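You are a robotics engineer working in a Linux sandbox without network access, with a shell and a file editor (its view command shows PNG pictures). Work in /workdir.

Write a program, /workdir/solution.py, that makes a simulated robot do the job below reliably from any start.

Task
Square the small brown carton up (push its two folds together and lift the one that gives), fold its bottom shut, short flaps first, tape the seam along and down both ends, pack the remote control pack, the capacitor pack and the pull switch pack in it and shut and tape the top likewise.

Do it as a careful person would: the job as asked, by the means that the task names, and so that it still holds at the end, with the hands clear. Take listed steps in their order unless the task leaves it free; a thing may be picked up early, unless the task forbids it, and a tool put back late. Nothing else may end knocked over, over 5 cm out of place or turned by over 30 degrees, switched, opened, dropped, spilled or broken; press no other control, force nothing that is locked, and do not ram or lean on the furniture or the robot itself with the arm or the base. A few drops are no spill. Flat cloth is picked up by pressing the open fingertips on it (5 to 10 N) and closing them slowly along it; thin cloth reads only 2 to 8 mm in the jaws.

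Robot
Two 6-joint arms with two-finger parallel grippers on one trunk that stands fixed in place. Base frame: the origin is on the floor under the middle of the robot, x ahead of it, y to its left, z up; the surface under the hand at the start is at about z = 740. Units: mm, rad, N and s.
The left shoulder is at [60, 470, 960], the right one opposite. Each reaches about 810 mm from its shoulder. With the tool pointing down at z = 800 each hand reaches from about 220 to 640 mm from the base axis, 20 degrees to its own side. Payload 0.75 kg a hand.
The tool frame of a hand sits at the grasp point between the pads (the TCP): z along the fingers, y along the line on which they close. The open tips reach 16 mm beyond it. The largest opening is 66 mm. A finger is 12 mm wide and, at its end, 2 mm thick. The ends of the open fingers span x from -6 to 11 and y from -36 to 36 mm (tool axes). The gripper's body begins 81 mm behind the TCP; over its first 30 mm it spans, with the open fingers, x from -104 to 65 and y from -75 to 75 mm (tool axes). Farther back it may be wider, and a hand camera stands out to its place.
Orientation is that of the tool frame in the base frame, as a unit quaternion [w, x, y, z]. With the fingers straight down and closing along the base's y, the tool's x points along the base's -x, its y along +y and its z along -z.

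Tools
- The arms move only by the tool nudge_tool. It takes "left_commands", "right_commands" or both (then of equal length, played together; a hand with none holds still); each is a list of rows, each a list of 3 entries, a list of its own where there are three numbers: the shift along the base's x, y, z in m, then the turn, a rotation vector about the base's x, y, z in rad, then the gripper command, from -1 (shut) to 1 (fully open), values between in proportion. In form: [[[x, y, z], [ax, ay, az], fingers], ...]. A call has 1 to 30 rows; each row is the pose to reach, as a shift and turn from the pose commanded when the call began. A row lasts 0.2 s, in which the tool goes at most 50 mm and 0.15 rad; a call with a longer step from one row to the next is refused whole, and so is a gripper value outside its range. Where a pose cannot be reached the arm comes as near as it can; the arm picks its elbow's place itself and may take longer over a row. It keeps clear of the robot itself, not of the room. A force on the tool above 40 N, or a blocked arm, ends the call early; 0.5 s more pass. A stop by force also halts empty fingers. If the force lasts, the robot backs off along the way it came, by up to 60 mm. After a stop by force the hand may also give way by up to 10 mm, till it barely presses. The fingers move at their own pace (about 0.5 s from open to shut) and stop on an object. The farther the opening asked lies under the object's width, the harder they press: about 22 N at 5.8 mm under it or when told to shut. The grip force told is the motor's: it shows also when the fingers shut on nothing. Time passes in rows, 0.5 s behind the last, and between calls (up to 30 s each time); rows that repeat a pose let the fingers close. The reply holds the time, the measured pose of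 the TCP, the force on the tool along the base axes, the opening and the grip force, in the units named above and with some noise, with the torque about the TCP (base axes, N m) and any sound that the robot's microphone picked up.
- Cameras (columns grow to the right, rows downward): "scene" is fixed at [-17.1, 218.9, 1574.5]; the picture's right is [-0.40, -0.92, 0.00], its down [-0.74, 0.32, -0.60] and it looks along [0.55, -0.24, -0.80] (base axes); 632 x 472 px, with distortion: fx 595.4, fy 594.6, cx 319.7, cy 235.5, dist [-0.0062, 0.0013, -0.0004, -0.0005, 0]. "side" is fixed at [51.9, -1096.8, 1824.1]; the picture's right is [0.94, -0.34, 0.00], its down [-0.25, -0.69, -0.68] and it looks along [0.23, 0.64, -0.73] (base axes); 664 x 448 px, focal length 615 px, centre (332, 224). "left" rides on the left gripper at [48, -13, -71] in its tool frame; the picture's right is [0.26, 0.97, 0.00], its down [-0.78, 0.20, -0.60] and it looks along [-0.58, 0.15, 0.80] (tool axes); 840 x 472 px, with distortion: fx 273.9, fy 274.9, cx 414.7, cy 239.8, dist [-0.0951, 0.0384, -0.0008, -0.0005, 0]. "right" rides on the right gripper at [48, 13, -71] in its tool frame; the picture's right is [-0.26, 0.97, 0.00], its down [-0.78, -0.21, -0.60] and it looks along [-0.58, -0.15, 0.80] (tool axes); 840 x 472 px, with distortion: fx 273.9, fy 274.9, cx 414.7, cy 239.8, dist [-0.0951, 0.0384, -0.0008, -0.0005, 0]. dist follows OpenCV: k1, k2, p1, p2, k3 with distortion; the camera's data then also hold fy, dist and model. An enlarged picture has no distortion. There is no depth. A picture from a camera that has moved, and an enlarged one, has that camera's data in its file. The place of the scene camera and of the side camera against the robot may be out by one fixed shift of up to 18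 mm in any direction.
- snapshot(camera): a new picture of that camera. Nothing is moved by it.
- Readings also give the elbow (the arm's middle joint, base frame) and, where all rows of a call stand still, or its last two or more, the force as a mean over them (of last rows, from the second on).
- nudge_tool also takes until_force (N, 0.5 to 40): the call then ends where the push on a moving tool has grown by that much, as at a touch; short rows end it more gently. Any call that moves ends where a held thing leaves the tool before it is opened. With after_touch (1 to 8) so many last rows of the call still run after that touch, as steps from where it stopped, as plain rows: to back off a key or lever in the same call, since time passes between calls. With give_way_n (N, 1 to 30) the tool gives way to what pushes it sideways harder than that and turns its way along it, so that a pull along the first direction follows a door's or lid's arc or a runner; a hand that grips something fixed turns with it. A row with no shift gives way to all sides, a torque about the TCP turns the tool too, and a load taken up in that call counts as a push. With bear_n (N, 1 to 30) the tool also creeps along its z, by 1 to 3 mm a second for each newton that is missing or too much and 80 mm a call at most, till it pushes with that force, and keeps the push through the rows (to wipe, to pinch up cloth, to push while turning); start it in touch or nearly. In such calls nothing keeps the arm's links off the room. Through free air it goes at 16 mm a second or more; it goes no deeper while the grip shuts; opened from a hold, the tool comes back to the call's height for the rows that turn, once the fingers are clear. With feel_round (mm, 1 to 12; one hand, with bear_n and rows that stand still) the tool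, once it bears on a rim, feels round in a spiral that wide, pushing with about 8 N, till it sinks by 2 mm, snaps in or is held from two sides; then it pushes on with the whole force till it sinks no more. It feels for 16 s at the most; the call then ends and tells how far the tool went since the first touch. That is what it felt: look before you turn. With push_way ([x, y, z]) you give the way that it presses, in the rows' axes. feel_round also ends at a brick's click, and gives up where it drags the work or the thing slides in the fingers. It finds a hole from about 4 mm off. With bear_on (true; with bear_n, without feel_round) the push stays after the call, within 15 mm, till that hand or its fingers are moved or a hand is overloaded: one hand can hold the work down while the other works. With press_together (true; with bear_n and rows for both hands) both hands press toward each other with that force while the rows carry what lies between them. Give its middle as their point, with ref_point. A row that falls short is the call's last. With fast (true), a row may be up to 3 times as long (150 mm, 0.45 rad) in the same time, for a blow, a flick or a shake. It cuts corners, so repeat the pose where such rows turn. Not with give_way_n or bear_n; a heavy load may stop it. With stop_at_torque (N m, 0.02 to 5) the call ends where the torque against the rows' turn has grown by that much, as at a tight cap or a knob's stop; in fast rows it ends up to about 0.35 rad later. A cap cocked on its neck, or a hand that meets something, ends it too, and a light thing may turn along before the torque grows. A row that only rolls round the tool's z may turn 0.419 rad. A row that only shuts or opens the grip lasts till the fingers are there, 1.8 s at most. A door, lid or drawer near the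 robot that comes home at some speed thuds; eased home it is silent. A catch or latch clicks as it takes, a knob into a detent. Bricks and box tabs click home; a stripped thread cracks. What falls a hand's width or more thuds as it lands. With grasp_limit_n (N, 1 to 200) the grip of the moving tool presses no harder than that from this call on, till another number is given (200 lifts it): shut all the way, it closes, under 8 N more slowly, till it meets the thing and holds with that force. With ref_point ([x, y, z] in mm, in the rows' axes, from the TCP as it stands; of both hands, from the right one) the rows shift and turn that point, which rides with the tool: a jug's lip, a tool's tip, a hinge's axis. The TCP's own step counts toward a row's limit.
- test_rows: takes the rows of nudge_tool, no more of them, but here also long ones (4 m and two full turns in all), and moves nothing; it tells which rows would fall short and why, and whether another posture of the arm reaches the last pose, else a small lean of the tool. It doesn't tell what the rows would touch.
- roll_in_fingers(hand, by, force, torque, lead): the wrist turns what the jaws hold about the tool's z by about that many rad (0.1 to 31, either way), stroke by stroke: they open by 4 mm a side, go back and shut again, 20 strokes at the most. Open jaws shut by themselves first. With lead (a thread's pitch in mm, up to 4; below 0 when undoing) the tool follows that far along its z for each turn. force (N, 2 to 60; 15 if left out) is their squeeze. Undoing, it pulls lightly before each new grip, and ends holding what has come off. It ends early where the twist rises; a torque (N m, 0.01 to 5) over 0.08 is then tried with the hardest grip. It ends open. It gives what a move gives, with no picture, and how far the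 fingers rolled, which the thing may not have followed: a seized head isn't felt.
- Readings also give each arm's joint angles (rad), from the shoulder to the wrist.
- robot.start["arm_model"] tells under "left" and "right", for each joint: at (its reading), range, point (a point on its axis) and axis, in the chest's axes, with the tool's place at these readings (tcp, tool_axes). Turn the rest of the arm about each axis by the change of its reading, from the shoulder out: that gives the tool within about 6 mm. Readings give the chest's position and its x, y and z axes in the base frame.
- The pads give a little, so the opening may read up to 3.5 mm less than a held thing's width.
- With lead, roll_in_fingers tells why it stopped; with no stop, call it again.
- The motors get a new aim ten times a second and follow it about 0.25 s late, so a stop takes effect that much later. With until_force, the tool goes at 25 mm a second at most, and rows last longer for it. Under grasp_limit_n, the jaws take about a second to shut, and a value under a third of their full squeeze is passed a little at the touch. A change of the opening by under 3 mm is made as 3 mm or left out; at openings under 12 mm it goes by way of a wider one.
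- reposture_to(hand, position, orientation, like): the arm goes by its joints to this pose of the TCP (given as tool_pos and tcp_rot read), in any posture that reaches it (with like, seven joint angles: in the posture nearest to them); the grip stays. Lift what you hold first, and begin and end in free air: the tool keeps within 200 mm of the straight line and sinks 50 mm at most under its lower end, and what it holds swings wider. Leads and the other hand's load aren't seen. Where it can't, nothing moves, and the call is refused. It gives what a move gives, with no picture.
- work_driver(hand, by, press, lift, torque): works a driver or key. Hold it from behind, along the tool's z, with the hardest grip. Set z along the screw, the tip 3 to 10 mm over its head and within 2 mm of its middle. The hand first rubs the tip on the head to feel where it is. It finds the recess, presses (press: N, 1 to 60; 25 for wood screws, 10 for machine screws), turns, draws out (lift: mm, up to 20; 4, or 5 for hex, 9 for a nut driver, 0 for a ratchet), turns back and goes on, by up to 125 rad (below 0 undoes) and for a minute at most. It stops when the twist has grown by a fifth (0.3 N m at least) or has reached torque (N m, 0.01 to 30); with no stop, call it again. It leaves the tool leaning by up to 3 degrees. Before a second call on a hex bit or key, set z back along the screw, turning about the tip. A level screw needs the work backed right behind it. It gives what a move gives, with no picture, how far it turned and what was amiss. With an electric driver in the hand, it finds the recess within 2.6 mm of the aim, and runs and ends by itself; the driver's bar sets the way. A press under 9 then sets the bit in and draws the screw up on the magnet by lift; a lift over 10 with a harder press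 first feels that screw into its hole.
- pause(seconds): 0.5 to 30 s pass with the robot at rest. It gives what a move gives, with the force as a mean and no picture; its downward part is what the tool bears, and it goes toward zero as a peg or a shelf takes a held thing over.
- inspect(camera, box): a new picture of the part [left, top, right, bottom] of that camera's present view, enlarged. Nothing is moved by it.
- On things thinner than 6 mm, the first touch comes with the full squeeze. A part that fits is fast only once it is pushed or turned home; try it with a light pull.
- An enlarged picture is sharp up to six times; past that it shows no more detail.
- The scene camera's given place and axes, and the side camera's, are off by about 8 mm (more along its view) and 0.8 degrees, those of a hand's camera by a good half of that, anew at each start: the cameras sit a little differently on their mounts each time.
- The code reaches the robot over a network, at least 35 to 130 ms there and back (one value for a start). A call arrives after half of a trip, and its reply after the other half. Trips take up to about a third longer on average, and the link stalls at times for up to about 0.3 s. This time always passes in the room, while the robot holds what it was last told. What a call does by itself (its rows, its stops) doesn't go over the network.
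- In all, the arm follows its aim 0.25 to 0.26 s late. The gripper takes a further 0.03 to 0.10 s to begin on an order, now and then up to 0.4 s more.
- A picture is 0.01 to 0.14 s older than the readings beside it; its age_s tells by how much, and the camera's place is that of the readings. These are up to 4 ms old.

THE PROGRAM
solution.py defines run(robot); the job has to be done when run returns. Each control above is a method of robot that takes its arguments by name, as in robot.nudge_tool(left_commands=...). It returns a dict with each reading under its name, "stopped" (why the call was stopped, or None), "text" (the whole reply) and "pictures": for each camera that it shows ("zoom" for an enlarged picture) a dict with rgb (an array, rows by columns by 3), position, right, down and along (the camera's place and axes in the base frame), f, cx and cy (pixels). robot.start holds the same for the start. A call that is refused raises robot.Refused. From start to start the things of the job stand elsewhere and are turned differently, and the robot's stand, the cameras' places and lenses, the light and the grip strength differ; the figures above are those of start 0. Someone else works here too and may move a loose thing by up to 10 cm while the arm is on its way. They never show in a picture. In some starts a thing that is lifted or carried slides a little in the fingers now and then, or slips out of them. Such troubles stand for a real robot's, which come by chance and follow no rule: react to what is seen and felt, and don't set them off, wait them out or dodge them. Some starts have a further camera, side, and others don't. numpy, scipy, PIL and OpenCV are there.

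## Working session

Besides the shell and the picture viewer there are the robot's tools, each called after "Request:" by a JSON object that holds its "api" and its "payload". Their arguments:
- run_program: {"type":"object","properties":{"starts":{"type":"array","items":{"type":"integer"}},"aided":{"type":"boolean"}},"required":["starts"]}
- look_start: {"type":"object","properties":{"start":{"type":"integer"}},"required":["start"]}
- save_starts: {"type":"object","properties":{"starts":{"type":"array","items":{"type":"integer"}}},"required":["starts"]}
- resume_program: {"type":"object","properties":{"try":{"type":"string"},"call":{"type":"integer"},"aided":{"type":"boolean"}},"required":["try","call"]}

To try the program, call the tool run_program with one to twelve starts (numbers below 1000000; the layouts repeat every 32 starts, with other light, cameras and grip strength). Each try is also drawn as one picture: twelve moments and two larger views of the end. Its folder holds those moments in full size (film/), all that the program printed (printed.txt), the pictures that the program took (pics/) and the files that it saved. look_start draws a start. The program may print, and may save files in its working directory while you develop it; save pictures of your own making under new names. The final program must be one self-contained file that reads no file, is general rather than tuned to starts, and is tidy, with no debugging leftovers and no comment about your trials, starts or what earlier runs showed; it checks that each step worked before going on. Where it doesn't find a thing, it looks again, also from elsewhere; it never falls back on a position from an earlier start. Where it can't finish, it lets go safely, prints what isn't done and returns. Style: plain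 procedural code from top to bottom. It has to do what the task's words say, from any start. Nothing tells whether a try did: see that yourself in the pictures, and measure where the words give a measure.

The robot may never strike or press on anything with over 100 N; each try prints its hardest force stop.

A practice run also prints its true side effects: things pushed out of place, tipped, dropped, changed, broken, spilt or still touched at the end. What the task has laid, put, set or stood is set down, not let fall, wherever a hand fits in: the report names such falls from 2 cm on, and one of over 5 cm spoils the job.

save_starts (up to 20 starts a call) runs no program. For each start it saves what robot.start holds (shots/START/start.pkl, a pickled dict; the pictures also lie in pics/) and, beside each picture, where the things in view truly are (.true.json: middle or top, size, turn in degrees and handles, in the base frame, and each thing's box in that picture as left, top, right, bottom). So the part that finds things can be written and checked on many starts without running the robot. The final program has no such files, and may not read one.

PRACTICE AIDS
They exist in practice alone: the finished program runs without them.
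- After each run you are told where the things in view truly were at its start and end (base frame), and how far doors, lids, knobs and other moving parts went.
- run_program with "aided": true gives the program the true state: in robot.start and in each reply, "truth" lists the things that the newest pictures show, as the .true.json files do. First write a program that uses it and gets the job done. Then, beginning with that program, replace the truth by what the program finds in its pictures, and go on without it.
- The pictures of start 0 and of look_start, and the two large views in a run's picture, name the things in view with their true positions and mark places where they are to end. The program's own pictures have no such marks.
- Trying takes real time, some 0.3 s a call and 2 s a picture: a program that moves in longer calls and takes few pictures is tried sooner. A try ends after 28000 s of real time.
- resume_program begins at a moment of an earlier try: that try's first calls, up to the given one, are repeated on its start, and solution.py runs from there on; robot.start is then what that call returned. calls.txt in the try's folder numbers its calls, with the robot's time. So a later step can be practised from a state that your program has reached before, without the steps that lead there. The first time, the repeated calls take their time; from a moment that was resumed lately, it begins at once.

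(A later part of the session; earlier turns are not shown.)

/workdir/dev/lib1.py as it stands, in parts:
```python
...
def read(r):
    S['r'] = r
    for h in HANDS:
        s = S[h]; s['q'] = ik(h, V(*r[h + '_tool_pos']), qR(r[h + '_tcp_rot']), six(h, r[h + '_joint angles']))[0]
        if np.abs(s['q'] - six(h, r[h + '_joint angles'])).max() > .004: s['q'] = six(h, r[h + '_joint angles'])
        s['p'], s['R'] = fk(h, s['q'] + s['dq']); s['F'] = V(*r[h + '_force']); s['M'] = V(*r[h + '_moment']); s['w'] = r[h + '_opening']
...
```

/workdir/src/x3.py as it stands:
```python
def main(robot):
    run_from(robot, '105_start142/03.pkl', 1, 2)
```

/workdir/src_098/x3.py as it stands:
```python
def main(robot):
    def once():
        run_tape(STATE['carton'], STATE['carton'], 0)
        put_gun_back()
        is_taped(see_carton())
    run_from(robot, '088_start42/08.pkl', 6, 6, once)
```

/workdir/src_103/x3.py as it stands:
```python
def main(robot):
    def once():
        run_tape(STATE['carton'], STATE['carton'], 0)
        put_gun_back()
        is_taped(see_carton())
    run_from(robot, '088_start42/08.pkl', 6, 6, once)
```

```bash
cd /workdir && cat src/p3_steps.py src/p5_job.py
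```

```text
# ---------------------------------------------------------------- looking

# Where a camera goes to see the flat carton: x, y toward its own side, z, its picture's up, wrist flipped.
CALIBRATION_POSES = [(362, 227, 1062, 158, False), (238, 22, 1117, 177, False), (279, -38, 1111, 12, False),
                     (490, 187, 1107, -39, False), (350, 210, 960, 100, False), (426, 190, 1023, 71, True),
                     (297, 50, 1057, 8, True), (330, 300, 1110, 90, False)]
BENCH = V(380, 20, TABLE)


def aim_camera(h, eye, target, up, above=18):
    """The tool pose that puts the hand's camera at `eye` with the target above its axis, clear of the fingers."""
    position, axes = ARM[h]['mount']
    R = frame(target - eye, -up) @ turn(X, -above) @ axes.T
    return eye - R @ position, R


def look_from(h, eye, target, up, flipped=False):
    """A list of the view from there; it is empty if the arm does not get there."""
    try:
        swing(h, *drawn_in(h, *aim_camera(h, eye, target, up)), grip=1, flipped=flipped)
    except STATE['troubles']:
        return []
    return [snapshot(h)]


def park(h):
    swing(h, *aim_camera(h, V(330, SIDE[h] * 360, 1110), BENCH, Z), grip=1)


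def survey():
    """Calibrates on the flat carton and finds it, the gun, the packs and the table's edge; False if it can't."""
    for h in HANDS:
        park(h)
    views = []
    for h in HANDS:
        for x, y, z, up, flipped in CALIBRATION_POSES:
            views += look_from(h, V(x, SIDE[h] * y, z), BENCH, heading(-SIDE[h] * up), flipped)
        park(h)
    place = V(*BENCH[:2], 90)
    place = calibrate_from(views, place + search(views[:2] + views[-2:], flat_carton(place), BENCH, BROWN, 200, 45, 14))
    if place is None:
        return False
    STATE.update(carton=carton_at(*place, 2), guesses=[], edge=table_edge(views[::3]), things={})
    left, right = ([view for view in views if view['name'] == h] for h in HANDS)
    for x, y in ((470, -130), (440, -300)):
        right += look_from('right', V(x, y, 1105), V(610, y, TABLE), -X)
    park('right')
    for name in (GUN, *PACKS):
        guess, span = (V(400, 350, 0), 200) if name == GUN else (V(550, -150, 90, FLAT), 280)
        place = fit_gun(left, guess, span, 60) if name == GUN else fit_pack(name, right, guess, span, [FLAT])
        STATE['things'][name] = find_thing(name, guess, span) if place is None else place
    return True


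def find_thing(name, guess, span, hands=HANDS):
    """Looks for a pack or the gun on the table, from one place after another, with the nearer hand first."""
    target, views, place = V(*guess[:2], TABLE + 20), [], None
    height = 1200 if name == GUN and span > 150 else 1100
    for h in hands if name == GUN else hands[::-1]:
        for back, aside, up in ((110, 40, -X), (60, 120, Z), (170, 100, -X), (-60, 120, Z)):
            eye = V(np.clip(target[0] - back, 290, 520), SIDE[h] * max(SIDE[h] * target[1] + aside, 120), height)
            views = views[-1 - (name == GUN):] + look_from(h, eye, target, up)
            if len(views) > 1:
                seen = views, V(*guess), span
                place = fit_fallen_gun(*seen) if name == GUN else fit_pack(name, *seen)
            if place is not None:
                break
        if place is None or h == 'right' or name != GUN:
            park(h)
        if place is not None:
            STATE['things'][name] = place
            return place
    raise RuntimeError('the %s is not to be seen' % name)


def expect(*cartons):
    """Notes states that the carton may be in after what is about to be done, the likeliest first."""
    STATE['guesses'] = [*cartons, *STATE['guesses'], STATE['carton']][:4]


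def see_carton(hands=HANDS):
    """The carton's state; it is looked at anew if it has been touched since the last look."""
    if not STATE['guesses']:
        return STATE['carton']
    views, fits, likeliest = [], [], STATE['guesses'][0]
    target = likeliest['middle']
    for *eye, enough in ((330, 300, 1120, .6), (430, 270, 1130, .6), (290, 380, 1060, .55), (360, 200, 1150, .48)):
        views = views[-2:] + [view for h in hands for view in look_from(h, V(1, SIDE[h], 1) * eye, target, Z)]
        if len(views) > 1:
            guesses = STATE['guesses']
            if len(fits) > 1:
                knocked_by = search(views, likeliest['shape'], target, BROWN, 240, 75, 12)
                guesses = guesses + [altered(likeliest, slice(3), likeliest['fit'][:3] + knocked_by)]
            fits.append(fit_carton(views, guesses))
            carton, met = max(fits, key=lambda fit: fit[1])
            if met > enough:
                STATE.update(carton=carton, guesses=[])
                return carton
    raise RuntimeError('the carton is not to be made out')


# ---------------------------------------------------------------- choosing places

def hand_points(p, R, grip=1, push=None):
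    opening = 33 * (grip + 1)
    body = [middle + grid(*[np.linspace(-1, 1, 6)] * 3) * half for middle, half in HAND_PARTS]
    return p + np.vstack(finger_points(1, opening) + finger_points(-1, opening) + body) @ R.T


def clearance(points, shapes):
    middles, axes, halves = (np.concatenate(part) for part in zip(*shapes))
    outside = np.abs(np.einsum('pnj,njk->pnk', points[:, None] - middles, axes)) - halves
    return (norm(outside.clip(0), axis=2) + outside.max(2).clip(None, 0)).min(initial=100)


def obstacles(but=None):
    return [thing_at(name, place, True) for name, place in STATE['things'].items() if name != but]


def turning_points():
    """Points of the carton and of the hands on it, as it is turned over at the base's origin."""
    holds = (0, 0, 0, 20), (0, 90, 30, 25), (-45, 45, 30, 25), (-90, 0, 30, 25)
    hands = [hand_points(*pose) for hold in holds for pose in clamp(carton_at(0, 0, 90), *hold, gap=20)]
    return np.vstack(hands + [grid(np.linspace(-127, 132, 14), np.linspace(-118, 118, 13), [TABLE + 5])])


def opening_points():
    """Points of the flat carton and of the hands on it, and those of standing it up, which follows."""
    hands = [hand_points(*pose) for pose in fold_tips(carton_at(0, OPENING_SHIFT, 90, 2), 2, 0, 0)]
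    flat = grid(np.linspace(-127, 131, 14), np.linspace(-185, 185, 19) + OPENING_SHIFT, [TABLE + 5])
    return np.vstack(hands + [flat, turning_points() + X * OPENING_DRIFT])


def roomiest(points, places=None, liked=V(350, 0, 0)):
    """The place (x, y) from which these points keep clear of all things, and that is near the one liked."""
    def merit(place):
        return -sum(max(0, 16 - clearance(points + place, [other])) ** 2 for other in others) - norm(place - liked)
    points, others = points[points[:, 2] < TABLE + 80], obstacles()
    if places is None:
        places = grid(np.arange(max(305, STATE['edge'] + 75), 386, 5), np.arange(-130, 41, 5), [0])
    return max(places, key=merit)[:2]


def taping_place(carton):
    """Where the carton, its seam slanting from the left arm to the right, leaves room to take the gun.

    Once it stands on its taped bottom it is so low that the gun's nose must also keep off the robot's stand.
    """
    def merit(place):
        shape = carton_at(*place, 90, (45, 90, 45, 90), *carton['kind'])['shape']
        return min(clearance(hand, [shape]), 18) + place[1] / 4
    hand = np.vstack([hand_points(*gun_grasp(STATE['things'][GUN], up)) for up in (0, 40, 80)])
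    x, y, yaw = (354, 0, 42) if carton['kind'][1] else (333, 20, 41)
    return max((V(max(x - d / 3, STATE['edge'] + 95), y - d, yaw - d / 8) for d in range(0, 36, 5)), key=merit)


def is_at(carton, place, within=15, turned=6):
    return norm(carton['fit'][:2] - place[:2]) < within and abs(carton['yaw'] - place[2]) < turned


def approach(poses, flipped=False):
    """Brings both hands, one after the other, to their poses in free air."""
    for h, (p, R, grip, *_) in zip(HANDS, poses):
        try:
            swing(h, *drawn_in(h, p, R), grip, flipped)
        except STATE['robot'].Refused:
            swing(h, *drawn_in(h, p + V(0, SIDE[h] * 70, 70), R), grip, flipped)
            go(h, drawn_in(h, p, R))


def withdraw(up, outward=0):
    both([(*drawn_in(h, ARM[h]['aim_p'] + V(0, SIDE[h] * outward, up), ARM[h]['aim_R']), None, O) for h in HANDS])


# ---------------------------------------------------------------- squaring up

FRONT_CORNER = V(-1.6, 0, 16.2)    # of the shut fingers' end, when the tool leans
OPENING_SHIFT = 80                 # how far to the right the carton's middle goes as it is opened
OPENING_DRIFT = 16                 # and how far from the robot


def slide_flat(carton, place):
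    """Slides the flat carton to (x, y, yaw) under two fingertips."""
    def tips(x, up, push):
        out = [heading(x[2]) * SIDE[h] for h in HANDS]
        return [(V(*x[:2], TABLE + 10 + up) + d * 120 - lean(-d, 10) @ TIP, lean(-d, 10), -1, push) for d in out]
    start = carton['fit'][:3]
    pull = np.r_[place[:2] - start[:2], 0] / max(norm(place[:2] - start[:2]) / 3.5, 5)
    approach(tips(start, 80, O))
    both(tips(start, 12, O), step=20)
    settle(*HANDS)
    expect(carton_at(*place, 2))
    both(tips(start, 0, O), tips(start, 0, -Z * 9), step=5, dwell=1)
    both(*[tips(start + (place - start) * u, 0, pull - Z * 9) for u in np.linspace(0, 1, 6)], step=10, dwell=1)
    both(tips(place, 0, -Z * 5), tips(place, 5, O), tips(place, 60, O), step=12)


def fold_tips(carton, square, tipped, squeeze, lift=0):
    """Fingertips at the carton's two folds, once it is opened to `square` and tipped up about its right foot."""
    def travel(angle):
        return WIDE * (1 - cosd(angle) - np.interp(angle, (32, 85), (.152, 0))) * (angle > 32)
    u, wall = -carton['along'], square - tipped
    foot = V(*carton['fit'][:2], TABLE) + u * (LONG - WIDE * cosd(carton['square'])) / 2
    foot = foot + u * (travel(wall) - travel(carton['square']))
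    low_fold = foot + LONG * (Z * sind(tipped) - u * cosd(tipped))
    high_fold = foot + WIDE * (u * cosd(wall) + Z * sind(wall))
    diagonal, skin = unit(high_fold - low_fold), u * BOARD * sind(wall)
    by = np.interp(square, (48, 85, 135), (21, 51, 56))
    left = low_fold - skin + Z * (lift + 9.6 * sind(by) + np.interp(square, (20, 45), (-1.5, 3)))
    left_push = squeeze * diagonal * (1, 1, tipped > 0) - Z * np.interp(square, (6, 32), (7, 0)) * (lift == 0)
    right = high_fold + skin + Z * (lift - np.clip(square / 4, 3.5, min(10 + tipped / 5, 14)))
    RL, RR = lean(u, by), lean(-u, np.interp(square, (10, 60, 85, 110, 140), (11, 4, 4, 12, 30)))
    return [(left - RL @ FRONT_CORNER, RL, -1, left_push), (right - RR @ FRONT_CORNER, RR, -1, -squeeze * diagonal)]


def open_carton(carton, attempt):
    """Pushes the folds together, lifts the one that gives and bends the walls past square, so that they stay."""
    def tips(square, squeeze, tipped=0, lift=0, left=0, right=0):
        lower = np.interp(square, (6, 20), (2 * min(attempt, 3), 0))
        gaps = carton['along'] * left, -carton['along'] * right - Z * lower
        return [(p + gap, *rest) for (p, *rest), gap in zip(fold_tips(carton, square, tipped, squeeze, lift), gaps)]

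    def fold_gap(key):
        return norm(np.subtract(*[ARM[h][key + 'p'] + ARM[h][key + 'R'] @ FRONT_CORNER for h in HANDS]))
    start = carton['square']
    approach(tips(start, 0, lift=70, left=10, right=12))
    both(tips(start, 0, lift=12, left=7, right=10), step=20)
    settle(*HANDS)
    opened = carton['fit'][:2] - carton['along'][:2] * OPENING_SHIFT
    expect(carton_at(*opened, carton['yaw'], 84), carton_at(*opened, carton['yaw'], 50), altered(carton, 3, 18))
    both(tips(start, 0, left=7, right=10), step=4, dwell=1)
    settle('right')
    carton = carton_at(*(carton['middle'] + carton['along'] * 7)[:2], carton['yaw'], start)
    squeezes = (2, 6, 12, 20, 32, 45, 58, 72, 85), np.array((22, 22, 21, 17, 14, 11, 9, 8, 7))
    first = np.interp(start, *squeezes) * (1 + .1 * attempt)
    go('right', tips(start, 4, right=-4)[1], step=5)
    both(*[tips(start, first * share) for share in (.3, .6, .85, 1)], step=4, dwell=1)
    for angles in ((6, 12, 20, 32), (45, 58), (72, 85)):
        way = [tips(a, min(first, np.interp(a, *squeezes) + 3 * attempt * (a < 25))) for a in angles if a > start]
        if way:
            both(*way, step=7, dwell=1)
            if start < 30 and angles[0] < 60 and abs(fold_gap('') - fold_gap('aim_')) > 16:
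                raise RuntimeError('the fold did not give')
    both(*[tips(85 + tipped, 6, tipped) for tipped in (0, 10, 20, 30, 40, 51)], step=12)
    wait(10)
    both(*[tips(95 + .8 * tipped, tipped / 10, tipped) for tipped in (50, 40, 30, 20, 10, 0)], step=12)
    both(tips(95, 0, lift=10, left=40, right=45), tips(95, 0, lift=120, left=60, right=70), step=20)


# ---------------------------------------------------------------- turning and moving the carton

def clamp(carton, tipped, roll, out, up, squeeze=0, gap=0, lift=0):
    """Both hands on the short walls, with the carton's near end tipped up by that much from lying.

    The fingertips are `out` and `up` from the walls' middles, as the carton lies.
    """
    away, along, upward = (rz(carton['yaw'] - 90) @ ry(tipped)).T
    height = 78 * cosd(tipped) + (127 if tipped > 0 else -54) * sind(tipped) + lift
    back = rz(carton['yaw'] - 90) @ ry(roll) @ Z
    poses = []
    for h in HANDS:
        inward = -SIDE[h] * along
        R = turn(np.cross(Z, inward), 6) @ frame(inward, np.cross(back, inward))
        tip = V(*carton['fit'][:2], TABLE + height) - inward * (113.3 + gap) + away * out + upward * up
        poses.append((tip - R @ TIP, R, .2, inward * squeeze))
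    return poses


def quarter_turn(carton, start, end, roll, out, up, result):
    """Rolls the carton by its short walls a quarter round, to the result's x; aside too if things lie near."""
    def hands(tipped, *more):
        x = np.interp(abs(tipped - start), (0, 15), (carton['fit'][0], result['fit'][0]))
        return clamp(altered(carton, 0, x), tipped, roll + tipped - start, out, up, *more)
    here = V(*carton['fit'][:2], 0)
    _, y = roomiest(turning_points(), here + grid([0], np.arange(-30, 31, 5), [0]), here)
    approach(hands(start, 0, 30, 120), flipped=True)
    both(hands(start, 0, 20), spin=.14)
    settle(*HANDS)
    expect(altered(result, 1, y))
    both(hands(start), hands(start, 8), step=6, dwell=1)
    carton = altered(carton, 1, y)
    both(hands(start, 8, 0, 12), step=6)
    both(*[hands(tipped, 8, 0, 12) for tipped in np.linspace(start, end, 9)], step=15, spin=.1)
    both(hands(end, 8), hands(end), hands(end, 0, 20, 5), step=6)
    both(hands(end, 0, 50, 130))


def shove(carton, place):
    """Moves the standing carton to (x, y, yaw) between the open fingers, at two of its corners."""
    def cage(x, up, gap):
        t, poses = heading(x[2]), []
        for h in HANDS:
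            out = SIDE[h] * unit(t + np.cross(Z, t))
            corner = V(*x[:2], carton['middle'][2] + 19 + up) + SIDE[h] * (t * 113.3 + np.cross(Z, t) * 78.3)
            poses.append((corner - out * (27 - gap) - lean(-out, 20) @ TIP, lean(-out, 20), 1, O))
        return poses
    start = carton['fit'][:3]
    end = place + V(0, 0, np.clip(place[2] - start[2], -5, 5))
    approach(cage(start, 85, 15))
    settle(*HANDS)
    expect(altered(carton, slice(3), place))
    both(cage(start, 0, 15), *[cage(start + (end - start) * u, 0, 0) for u in np.linspace(0, 1, 7)], step=12, dwell=1)
    both(cage(place, 0, 15), cage(place, 85, 15), step=20)


def drag(carton, place):
    """Moves the standing carton to (x, y, yaw) by its two short flaps."""
    def pinch(x, up, grip):
        t, poses = heading(x[2]), []
        for h in HANDS:
            out, angle = SIDE[h] * t, carton['flaps'][2 + SIDE[h]]
            by, aside = (32, 20) if h == 'left' else (10, 0)
            R = turn(t, -by) @ frame(out * sind(angle - 3) - Z * cosd(angle - 3), t)
            hinge = V(*x[:2], carton['middle'][2] + 47.5) + out * 111.7 + np.cross(Z, t) * aside
            poses.append((hinge + 42 * (Z * cosd(angle) - out * sind(angle)) + Z * up, R, grip))
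        return poses
    start = carton['fit'][:3]
    approach(pinch(start, 100, .3))
    both(pinch(start, 55, .3))
    settle(*HANDS)
    expect(altered(carton, slice(3), place))
    both(pinch(start, 0, .3), step=15)
    both(pinch(start, 0, -1), dwell=1, grasp_limit_n=200)
    both(*[pinch(start + (place - start) * u, 1, -1) for u in np.linspace(0, 1, 7)], step=10, spin=.06, dwell=1)
    both(pinch(place, 1, .3), dwell=1)
    both(pinch(place, 55, .3))
    withdraw(55)


# ---------------------------------------------------------------- flaps

def flap_point(carton, h, long, angle, radius, off):
    """A point `off` outside a flap on that hand's side, `radius` from its hinge, and the flap's outward normal."""
    out = SIDE[h] * carton['across' if long else 'along']
    hinge = carton['middle'] + (out * 76.6 + Z * 50.5 if long else out * 110 + Z * 47.5)
    normal = Z * sind(angle) + out * cosd(angle)
    return hinge + radius * (Z * cosd(angle) - out * sind(angle)) + off * normal, normal


def fold_short_flaps(carton, attempt):
    """Folds both short flaps well past shut and holds them, so that they spring back no farther than shut."""
    def tips(angle, radius, off, push):
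        poses = []
        for h in HANDS:
            point, normal = flap_point(carton, h, False, max(angle, carton['flaps'][2 + SIDE[h]] - 4), radius, 3 + off)
            R = lean(-SIDE[h] * carton['along'], 15, -90)
            point, R = point - R[:, 0] * 12, turn(np.cross(R[:, 0], Z), -7) @ R
            poses.append((point - R @ TIP, R, -1, -push * normal))
        return poses

    def radius(angle):
        return np.interp(max(angle, carton['fit'][SHORT_FLAPS].max()), (10, 30, 60, 100), (58, 55, 48, 42))
    before = tips(-20, radius(0), 22, 0)
    approach([(p + Z * 70, *rest) for p, *rest in before])
    both(before)
    settle(*HANDS)
    expect(altered(carton, SHORT_FLAPS, 84))
    both(*[tips(a, radius(a), 0, push) for a, push in ((0, 0), (5, 2), (10, 4), (20, 4), (30, 4), (45, 4))], step=3.5)
    both(*[tips(a, radius(a), 0, 4) for a in (60, 80, 100, 120, 135, 146)], step=7)
    wait(14 + 8 * attempt)
    both(*[tips(a, 42, 0, 0) for a in np.linspace(146, 60, 5)], tips(60, 45, 30, 0), step=15)
    withdraw(85)


def spread_long_flaps(carton):
    """Bends both long flaps out and down, so that a hand gets into the carton."""
    def tips(angle, radius=52, off=0, push=0):
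        poses = []
        for h in HANDS:
            point, normal = flap_point(carton, h, True, min(angle, carton['flaps'][1 + SIDE[h]]), radius, -4 - off)
            R = lean(-SIDE[h] * carton['along'], 35)
            poses.append((point - R @ TIP, R, -1, push * normal))
        return poses
    before = tips(20, off=14)
    approach([(p + Z * 75, *rest) for p, *rest in before])
    settle(*HANDS)
    expect(altered(carton, LONG_FLAPS, -77))
    both(before, step=15)
    both(*[tips(-a, push=min(7, a / 8)) for a in range(0, 121, 15)], step=8)
    wait(6)
    both(*[tips(-a, off=off) for a, off in ((100, 0), (80, 5), (60, 10), (40, 20))], step=15)
    withdraw(70, 40)


def holding_pose(carton, up=0, press=0, back=0, opening=66, roll=0):
    """The right hand with a fingertip on each long flap, near the far end."""
    d = rz(52) @ carton['along']
    R = turn(d, roll) @ lean(d, 40, 180)
    tip = carton['middle'] + carton['along'] * 80 - carton['across'] * 21 + Z * (55.5 + up)
    return tip - R @ V(0, opening / 2, 16), R, opening / 33 - 1, -Z * press - carton['along'] * back


def fold_long_flaps(carton):
    """Folds both long flaps shut; the right hand takes both over and stays, holding them down."""
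    def tips(angle, off=0, push=0):
        poses = []
        for h in HANDS:
            now = max(angle, carton['flaps'][1 + SIDE[h]])
            more, face = np.interp(now, (-45, 0), (14, 0)), max(now, -35)
            point, normal = flap_point(carton, h, True, face, 55, off + 4 - SIDE[h])
            point += flap_point(carton, h, True, now, 76, 3)[0] - flap_point(carton, h, True, face, 76, 3)[0]
            R = (lean(rz(-135) @ carton['along'], 42 + more) if h == 'left' else
                 lean(rz(52) @ carton['along'], 40 + more, 180))
            poses.append((point + carton['along'] * 80 - R @ TIP, R, -1, -push * normal))
        return poses
    start = carton['fit'][LONG_FLAPS].min()
    before = tips(start, 25)
    approach([(p + Z * 70, *rest) for p, *rest in before])
    both(before)
    settle(*HANDS)
    expect(altered(carton, slice(4, 8), 90), altered(carton, LONG_FLAPS, 45))
    schedule = zip((-65, -50, -35, -20, 0, 5, 15, 30, 45, 60, 75, 90), (3, 4, 4, 5, 5, 6, 9, 9, 8, 8, 9, 11))
    both(tips(start), *[tips(a, 0, push) for a, push in schedule if a > start], step=5.5)
    go('right', *[holding_pose(carton, 2, 9, 0, opening, 12) for opening in np.linspace(0, 66, 12)])
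    go('right', holding_pose(carton, 0, 20), spin=.05, dwell=1)
    away = ARM['left']['aim_p'] + carton['across'] * 60 + carton['along'] * 30 + Z * 110
    go('left', tips(90, 10)[0], (away,), step=20)

# ---------------------------------------------------------------- the job

def free_hands():
    """Lets go of the carton, puts back what the hands carry and takes them up and away."""
    def rise(h, to):
        p, R = ARM[h]['aim_p'], ARM[h]['aim_R']
        away = V(0, SIDE[h] * 40, np.clip(to - p[2], 0, 220))
        go(h, drawn_in(h, p - R[:, 2] * 25, R), drawn_in(h, p + away, R), step=15)
    for h in HANDS:
        hold_still(h)
    if 'gun' in STATE and ARM['left']['opening'] < 8:
        STATE['things'][GUN], STATE['gun_astray'] = V(*ARM['left']['p'][:2], 0, 0, 0), True
        ARM['left'].update(push_at=O, load=0)
        del STATE['gun']
    if 'pack' in STATE:
        h, p, R, width = STATE['pack']
        if ARM[h]['opening'] > width - 10:
            rise(h, 980)
            go(h, drawn_in(h, V(*p[:2], 965), R), (p + Z * 60,), (p,), step=12)
        let_go_of_pack()
    for h in HANDS:
        if h == 'right' or 'gun' not in STATE:
            if ARM[h]['opening'] > 1 or ARM[h]['p'][2] > TABLE + 100:
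                set_grip(h, min(1, (ARM[h]['opening'] + 20) / 33 - 1))
        rise(h, 1060)
    if 'gun' in STATE:
        put_gun_back()


def back_off():
    """Frees the hands after a trouble, even if more troubles come on the way."""
    for attempt in range(3):
        try:
            return free_hands()
        except STATE['troubles'] as trouble:
            print('While freeing the hands: %s' % trouble)
            expect()
    raise RuntimeError('could not free the hands')


def work_till(done, act, what, tries=4):
    """Acts on the carton, looking at it after each attempt, till `done` holds for it."""
    for attempt in range(tries):
        carton = see_carton()
        if done(carton):
            return
        try:
            act(carton, attempt)
        except STATE['troubles'] as trouble:
            print('While trying to %s: %s' % (what, trouble))
            expect()
            back_off()
    if not done(see_carton()):
        raise RuntimeError('could not ' + what)


def bring_to(place, means, within=15, turned=6):
    work_till(lambda carton: is_at(carton, place, within, turned), lambda carton, attempt: means(carton, place),
              'move the carton')


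def square_up():
    place = V(*roomiest(opening_points()), 90)
    bring_to(place + V(0, OPENING_SHIFT, 0), slide_flat, 12, 5)
    work_till(lambda carton: abs(carton['square'] - 90) < 12, open_carton, 'square the carton up', 6)


def stand_on_end():
    def tip_up(carton, attempt):
        x, y, yaw, square = carton['fit'][:4]
        clear_of_stand = STAND_FRONT + np.hypot(127, 78) + 110 * abs(cosd(yaw)) + 12
        quarter_turn(carton, 0, 90, 0, 0, 20, carton_at(max(x, clear_of_stand), y, yaw, square, standing=True))
    work_till(lambda carton: carton['kind'][0], tip_up, 'stand the carton on end')


def tidy_gun():
    work_till(lambda carton: gun_is_home(), fetch_gun, 'put the tape gun back', 9)


def shut_and_tape():
    def tape(carton, attempt):
        tidy_gun()
        carton = see_carton()
        if not is_at(carton, place, 14, 5):
            shove(carton, place)
            carton = see_carton()
        fold_long_flaps(carton)
        shut = see_carton(['left'])
        expect(altered(shut, slice(4, 8), 90), altered(shut, LONG_FLAPS, 50))
        take_gun()
        run_tape(shut, carton, (0, -4, 4)[attempt % 3])
        put_gun_back()
    place = taping_place(see_carton())
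    bring_to(place, drag, 10, 3.5)
    work_till(lambda carton: carton['fit'][SHORT_FLAPS].min() > 77, fold_short_flaps, 'fold the short flaps')
    work_till(is_taped, tape, 'tape the seam', 6)
    tidy_gun()


def turn_over():
    def tip_over(carton, attempt):
        x, y, yaw, square = carton['fit'][:4]
        if carton['kind'][0]:
            quarter_turn(carton, 90, 0, 90, 0, 20, carton_at(x, y, yaw, square, (90,) * 4))
        else:
            quarter_turn(carton, 0, -90, 90, 30, 25, carton_at(x, y, yaw, 180 - square, standing=True, other_end=90))
    bring_to(V(*roomiest(turning_points()), 90), shove, 15, 7)
    work_till(lambda carton: carton['kind'] == (True, 90), tip_over, 'turn the carton over', 6)


def pack_all():
    def spread(carton, attempt):
        place = V(362, np.clip(carton['fit'][1], -40, 40), 90)
        if is_at(carton, place, 12):
            spread_long_flaps(carton)
        else:
            drag(carton, place)

    def pack_it(carton, attempt):
        if attempt > 1:
            find_thing(name, STATE['things'][name], 130)
        place = packing_place(name, carton)
        if STATE['things'][name][3] == ON_END:
            lay_down(name, carton)
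        elif is_at(carton, place):
            pack(name, carton)
        else:
            drag(carton, place)
    work_till(lambda carton: carton['fit'][LONG_FLAPS].max() < -62, spread, 'spread the long flaps', 6)
    for name in PACKS:
        work_till(lambda carton: is_packed(name, carton), pack_it, 'pack the ' + name, 9)


JOB = [('square the carton up', square_up), ('stand it on end', stand_on_end),
       ('shut and tape its bottom', shut_and_tape), ('turn it over', turn_over),
       ('pack the three packs', pack_all), ('shut and tape its top', shut_and_tape)]


def run(robot):
    begin(robot)
    STATE['troubles'] = RuntimeError, ValueError, robot.Refused
    for h in HANDS:
        view_of(h, robot.start['pictures'][h])
    left_to_do = list(JOB)
    try:
        if not any(survey() for _ in range(3)):
            raise RuntimeError('the flat carton is not to be seen')
        while left_to_do:
            left_to_do[0][1]()
            del left_to_do[0]
    except Exception as trouble:
        print('Stopped: %s. Not done: %s.' % (trouble, ', '.join(what for what, _ in left_to_do)))
    for attempt in range(2):
        try:
            if left_to_do or attempt:
                back_off()
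            for h in HANDS:
                park(h)
            return
        except STATE['troubles'] as trouble:
            print('While taking the hands away: %s' % trouble)
```

```bash
cd /workdir && tools/b.sh src/dev1.py src/x3.py && python -c "import ast;ast.parse(open('solution.py').read())" && ls runs | tail -12
```

```text
ok
101_start135
102_start135
103_start135
104_start134
104_start138
104_start139
104_start140
104_start141
104_start142
105_start142
106_start142
107_start142
```

Request:
{"api": "resume_program", "payload": {"try": "105_start142", "call": 81, "aided": true}}

```text
start 142: the program ran to its end; ended at 193 s after 19 calls; force stops 0; side effects: none; picture: runs/108_start142/film.png
truly, at the start (base frame, mm): remote control pack middle [494.0, -55.0, 755.0], turned -92.0 degrees; small brown carton inside top [308.0, 140.0, 818.0], turned -106.0 degrees; capacitor pack middle [550.0, -231.0, 759.0], turned -118.0 degrees; pull switch pack middle [453.0, -231.0, 757.0], turned -88.0 degrees; small brown carton back top flap middle [396.0, -41.0, 751.0], turned to 0.0 degrees (shut 90.0, open 0.0); small brown carton back wall middle [310.0, -17.0, 751.0], turned to 178.0 degrees (shut 90.0, open 0.0); small brown carton back bottom flap middle [225.0, 7.0, 751.0], turned to 0.0 degrees (shut 90.0, open 0.0); small brown carton left wall middle [360.0, 161.0, 748.0], turned to 2.0 degrees (shut 90.0, open 0.0); small brown carton left bottom flap middle [278.0, 184.0, 748.0], turned to 0.0 degrees (shut 90.0, open 0.0); small brown carton front bottom flap middle [265.0, 151.0, 742.0], turned to 0.0 degrees (shut 90.0, open 0.0); small brown carton left top flap middle [442.0, 139.0, 748.0], turned to 0.0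 degrees (shut 90.0, open 0.0); small brown carton front top flap middle [436.0, 104.0, 742.0], turned to 0.0 degrees (shut 90.0, open 0.0); red tape gun middle [354.0, 345.0, 769.0], turned 0.0 degrees
truly, at the end (base frame, mm): small brown carton middle [259.0, -41.0, 866.0], turned -90.0 degrees; remote control pack middle [494.0, -55.0, 755.0], turned -92.0 degrees; small brown carton inside top [336.0, -42.0, 911.0], turned -90.0 degrees; capacitor pack middle [550.0, -231.0, 759.0], turned -118.0 degrees; pull switch pack middle [453.0, -231.0, 757.0], turned -88.0 degrees; small brown carton right bottom flap middle [335.0, -154.0, 951.0], turned to 0.0 degrees (shut 90.0, open 0.0); small brown carton right wall middle [336.0, -154.0, 866.0], turned to 89.7 degrees (shut 90.0, open 0.0); small brown carton left bottom flap middle [337.0, 70.0, 951.0], turned to 0.0 degrees (shut 90.0, open 0.0); red tape gun middle [354.0, 345.0, 769.0], turned 0.0 degrees; small brown carton back bottom flap middle [413.0, -42.0, 955.0], turned to 0.0 degrees (shut 90.0, open 0.0); small brown carton front bottom flap middle [259.0, -41.0, 955.0], turned to 0.1 degrees (shut 90.0, open 0.0); small brown carton right top flap middle [335.0, -154.0, 782.0], turned to -0.0 degrees (shut 90.0, open 0.0); small brown carton left wall middle [337.0, 70.0, 866.0], turned to 89.7 degrees (shut 90.0, open 0.0); small brown carton back wall middle [413.0, -42.0, 866.0], turned to 90.3 degrees (shut 90.0, open 0.0); small brown carton left top flap middle [337.0, 70.0, 782.0], turned to 0.0 degrees (shut 90.0, open 0.0); small brown carton back top flap middle [413.0, -42.0, 778.0], turned to 0.0 degrees (shut 90.0, open 0.0)
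truly, parts that move: small brown carton back top flap turns from 90 (shut) to 0 (open) degrees: 0 at the start, 0 to 0 on the way, 0 at the end; small brown carton back wall turns from 90 (shut) to 0 (open) degrees: 178 at the start, 87.8 to 178 on the way, 90.3 at the end; small brown carton back bottom flap turns from 90 (shut) to 0 (open) degrees: 0 at the start, 0 to 0 on the way, 0 at the end; small brown carton left wall turns from 90 (shut) to 0 (open) degrees: 2 at the start, 2 to 92.2 on the way, 89.7 at the end; small brown carton left bottom flap turns from 90 (shut) to 0 (open) degrees: 0 at the start, 0 to 0 on the way, 0 at the end; small brown carton front bottom flap turns from 90 (shut) to 0 (open) degrees: 0 at the start, 0 to 0.1 on the way, 0.1 at the end; small brown carton left top flap turns from 90 (shut) to 0 (open) degrees: 0 at the start, 0 to 0 on the way, 0 at the end; small brown carton front top flap turns from 90 (shut) to 0 (open) degrees: 0 at the start, 0 to 0.1 on the way, 0.1 at the end
```

```bash
cd /workdir && cat src/p[0-9]_*.py > solution.py && cp solution.py final_109.py && rm -rf src_109 && cp -r src src_109 && awk 'length>120' solution.py; grep -c DEV solution.py; python -m pyflakes solution.py 2>/dev/null | head; ls runs/104_start134 runs/104_start134/film; ls runs/104_start134/pics | tail -12
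```

```text
0
runs/104_start134:
calls.txt
film
film.png
pics
printed.txt
solution.py

runs/104_start134/film:
00_0s.png
01_39s.png
02_78s.png
03_114s.png
04_169s.png
05_209s.png
06_302s.png
07_375s.png
08_525s.png
09_750s.png
10_836s.png
11_968s.png
483_left.json
483_left.png
486_left.json
486_left.png
525_left.json
525_left.png
527_right.json
527_right.png
529_left.json
529_left.png
531_right.json
531_right.png
```

View /workdir/runs/104_start134/film.png

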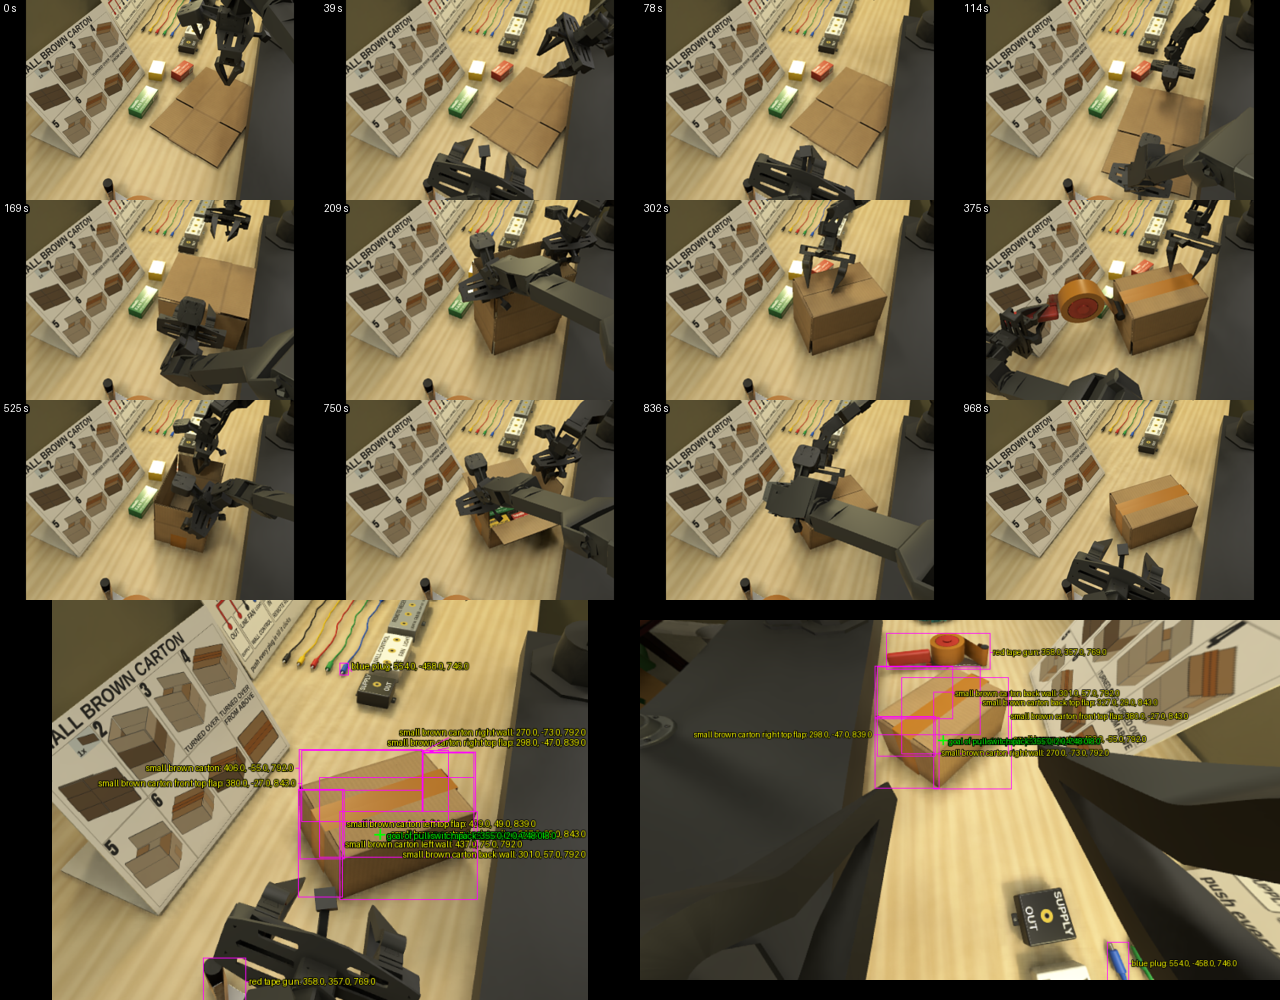

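```bash
cd /workdir && ls tools; cat runs/104_start134/pics/531_right.json; sed -n 1,12p runs/104_start134/calls.txt; ls runs/104_start134/pics | grep png | tr '\n' ' '
```

```text
b.sh
body.py
brief.sh
dall.sh
dropsum.sh
dry.py
dry2.py
env.py
env2.py
evalc.py
evalg.py
evalgun.py
evalp.py
evalq.py
evals.py
far.py
gundata.py
last.sh
lat.py
lat2.py
logs.sh
mk.sh
mont.py
res.sh
sub.py
summ.py
tr.sh
{"position": [233.3, -229.6, 1076.4], "right": [0.9294, -0.369, -0.0005], "down": [-0.3548, -0.8935, -0.2754], "along": [0.1012, 0.2561, -0.9613], "f": 273.9, "cx": 414.7, "cy": 239.8, "fy": 274.9, "dist": [-0.0951, 0.0384, -0.0008, -0.0005, 0], "model": "radial", "age_s": 0.017}1 0.8 s reposture_to
2 1.6 s reposture_to
3 3.7 s reposture_to
4 5.8 s reposture_to
5 7.3 s reposture_to
6 7.4 s snapshot
7 9.1 s reposture_to
8 9.2 s snapshot
9 12.3 s reposture_to
10 12.4 s snapshot
11 14.1 s reposture_to
12 14.2 s snapshot
000_left.png 000_right.png 000_scene.png 000_side.png 007_left.png 009_left.png 012_left.png 014_left.png 016_left.png 019_left.png 022_left.png 024_left.png 028_right.png 030_right.png 032_right.png 035_right.png 037_right.png 040_right.png 043_right.png 045_right.png 049_right.png 051_right.png 068_left.png 071_right.png 098_left.png 101_right.png 118_left.png 122_right.png 138_left.png 142_right.png 158_left.png 161_right.png 175_left.png 177_left.png 179_left.png 182_left.png 187_left.png 194_left.png 197_left.png 238_left.png 240_right.png 243_left.png 245_right.png 251_left.png 253_right.png 268_left.png 272_right.png 287_left.png 290_right.png 306_left.png 309_right.png 323_left.png 326_right.png 342_left.png 345_right.png 350_right.png 364_left.png 367_right.png 369_right.png 374_right.png 387_left.png 390_right.png 392_right.png 395_right.png 410_left.png 413_right.png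 415_right.png 430_left.png 433_right.png 448_left.png 451_right.png 466_left.png 468_left.png 470_left.png 472_left.png 477_left.png 483_left.png 486_left.png 525_left.png 527_right.png 529_left.png 531_right.png 
```

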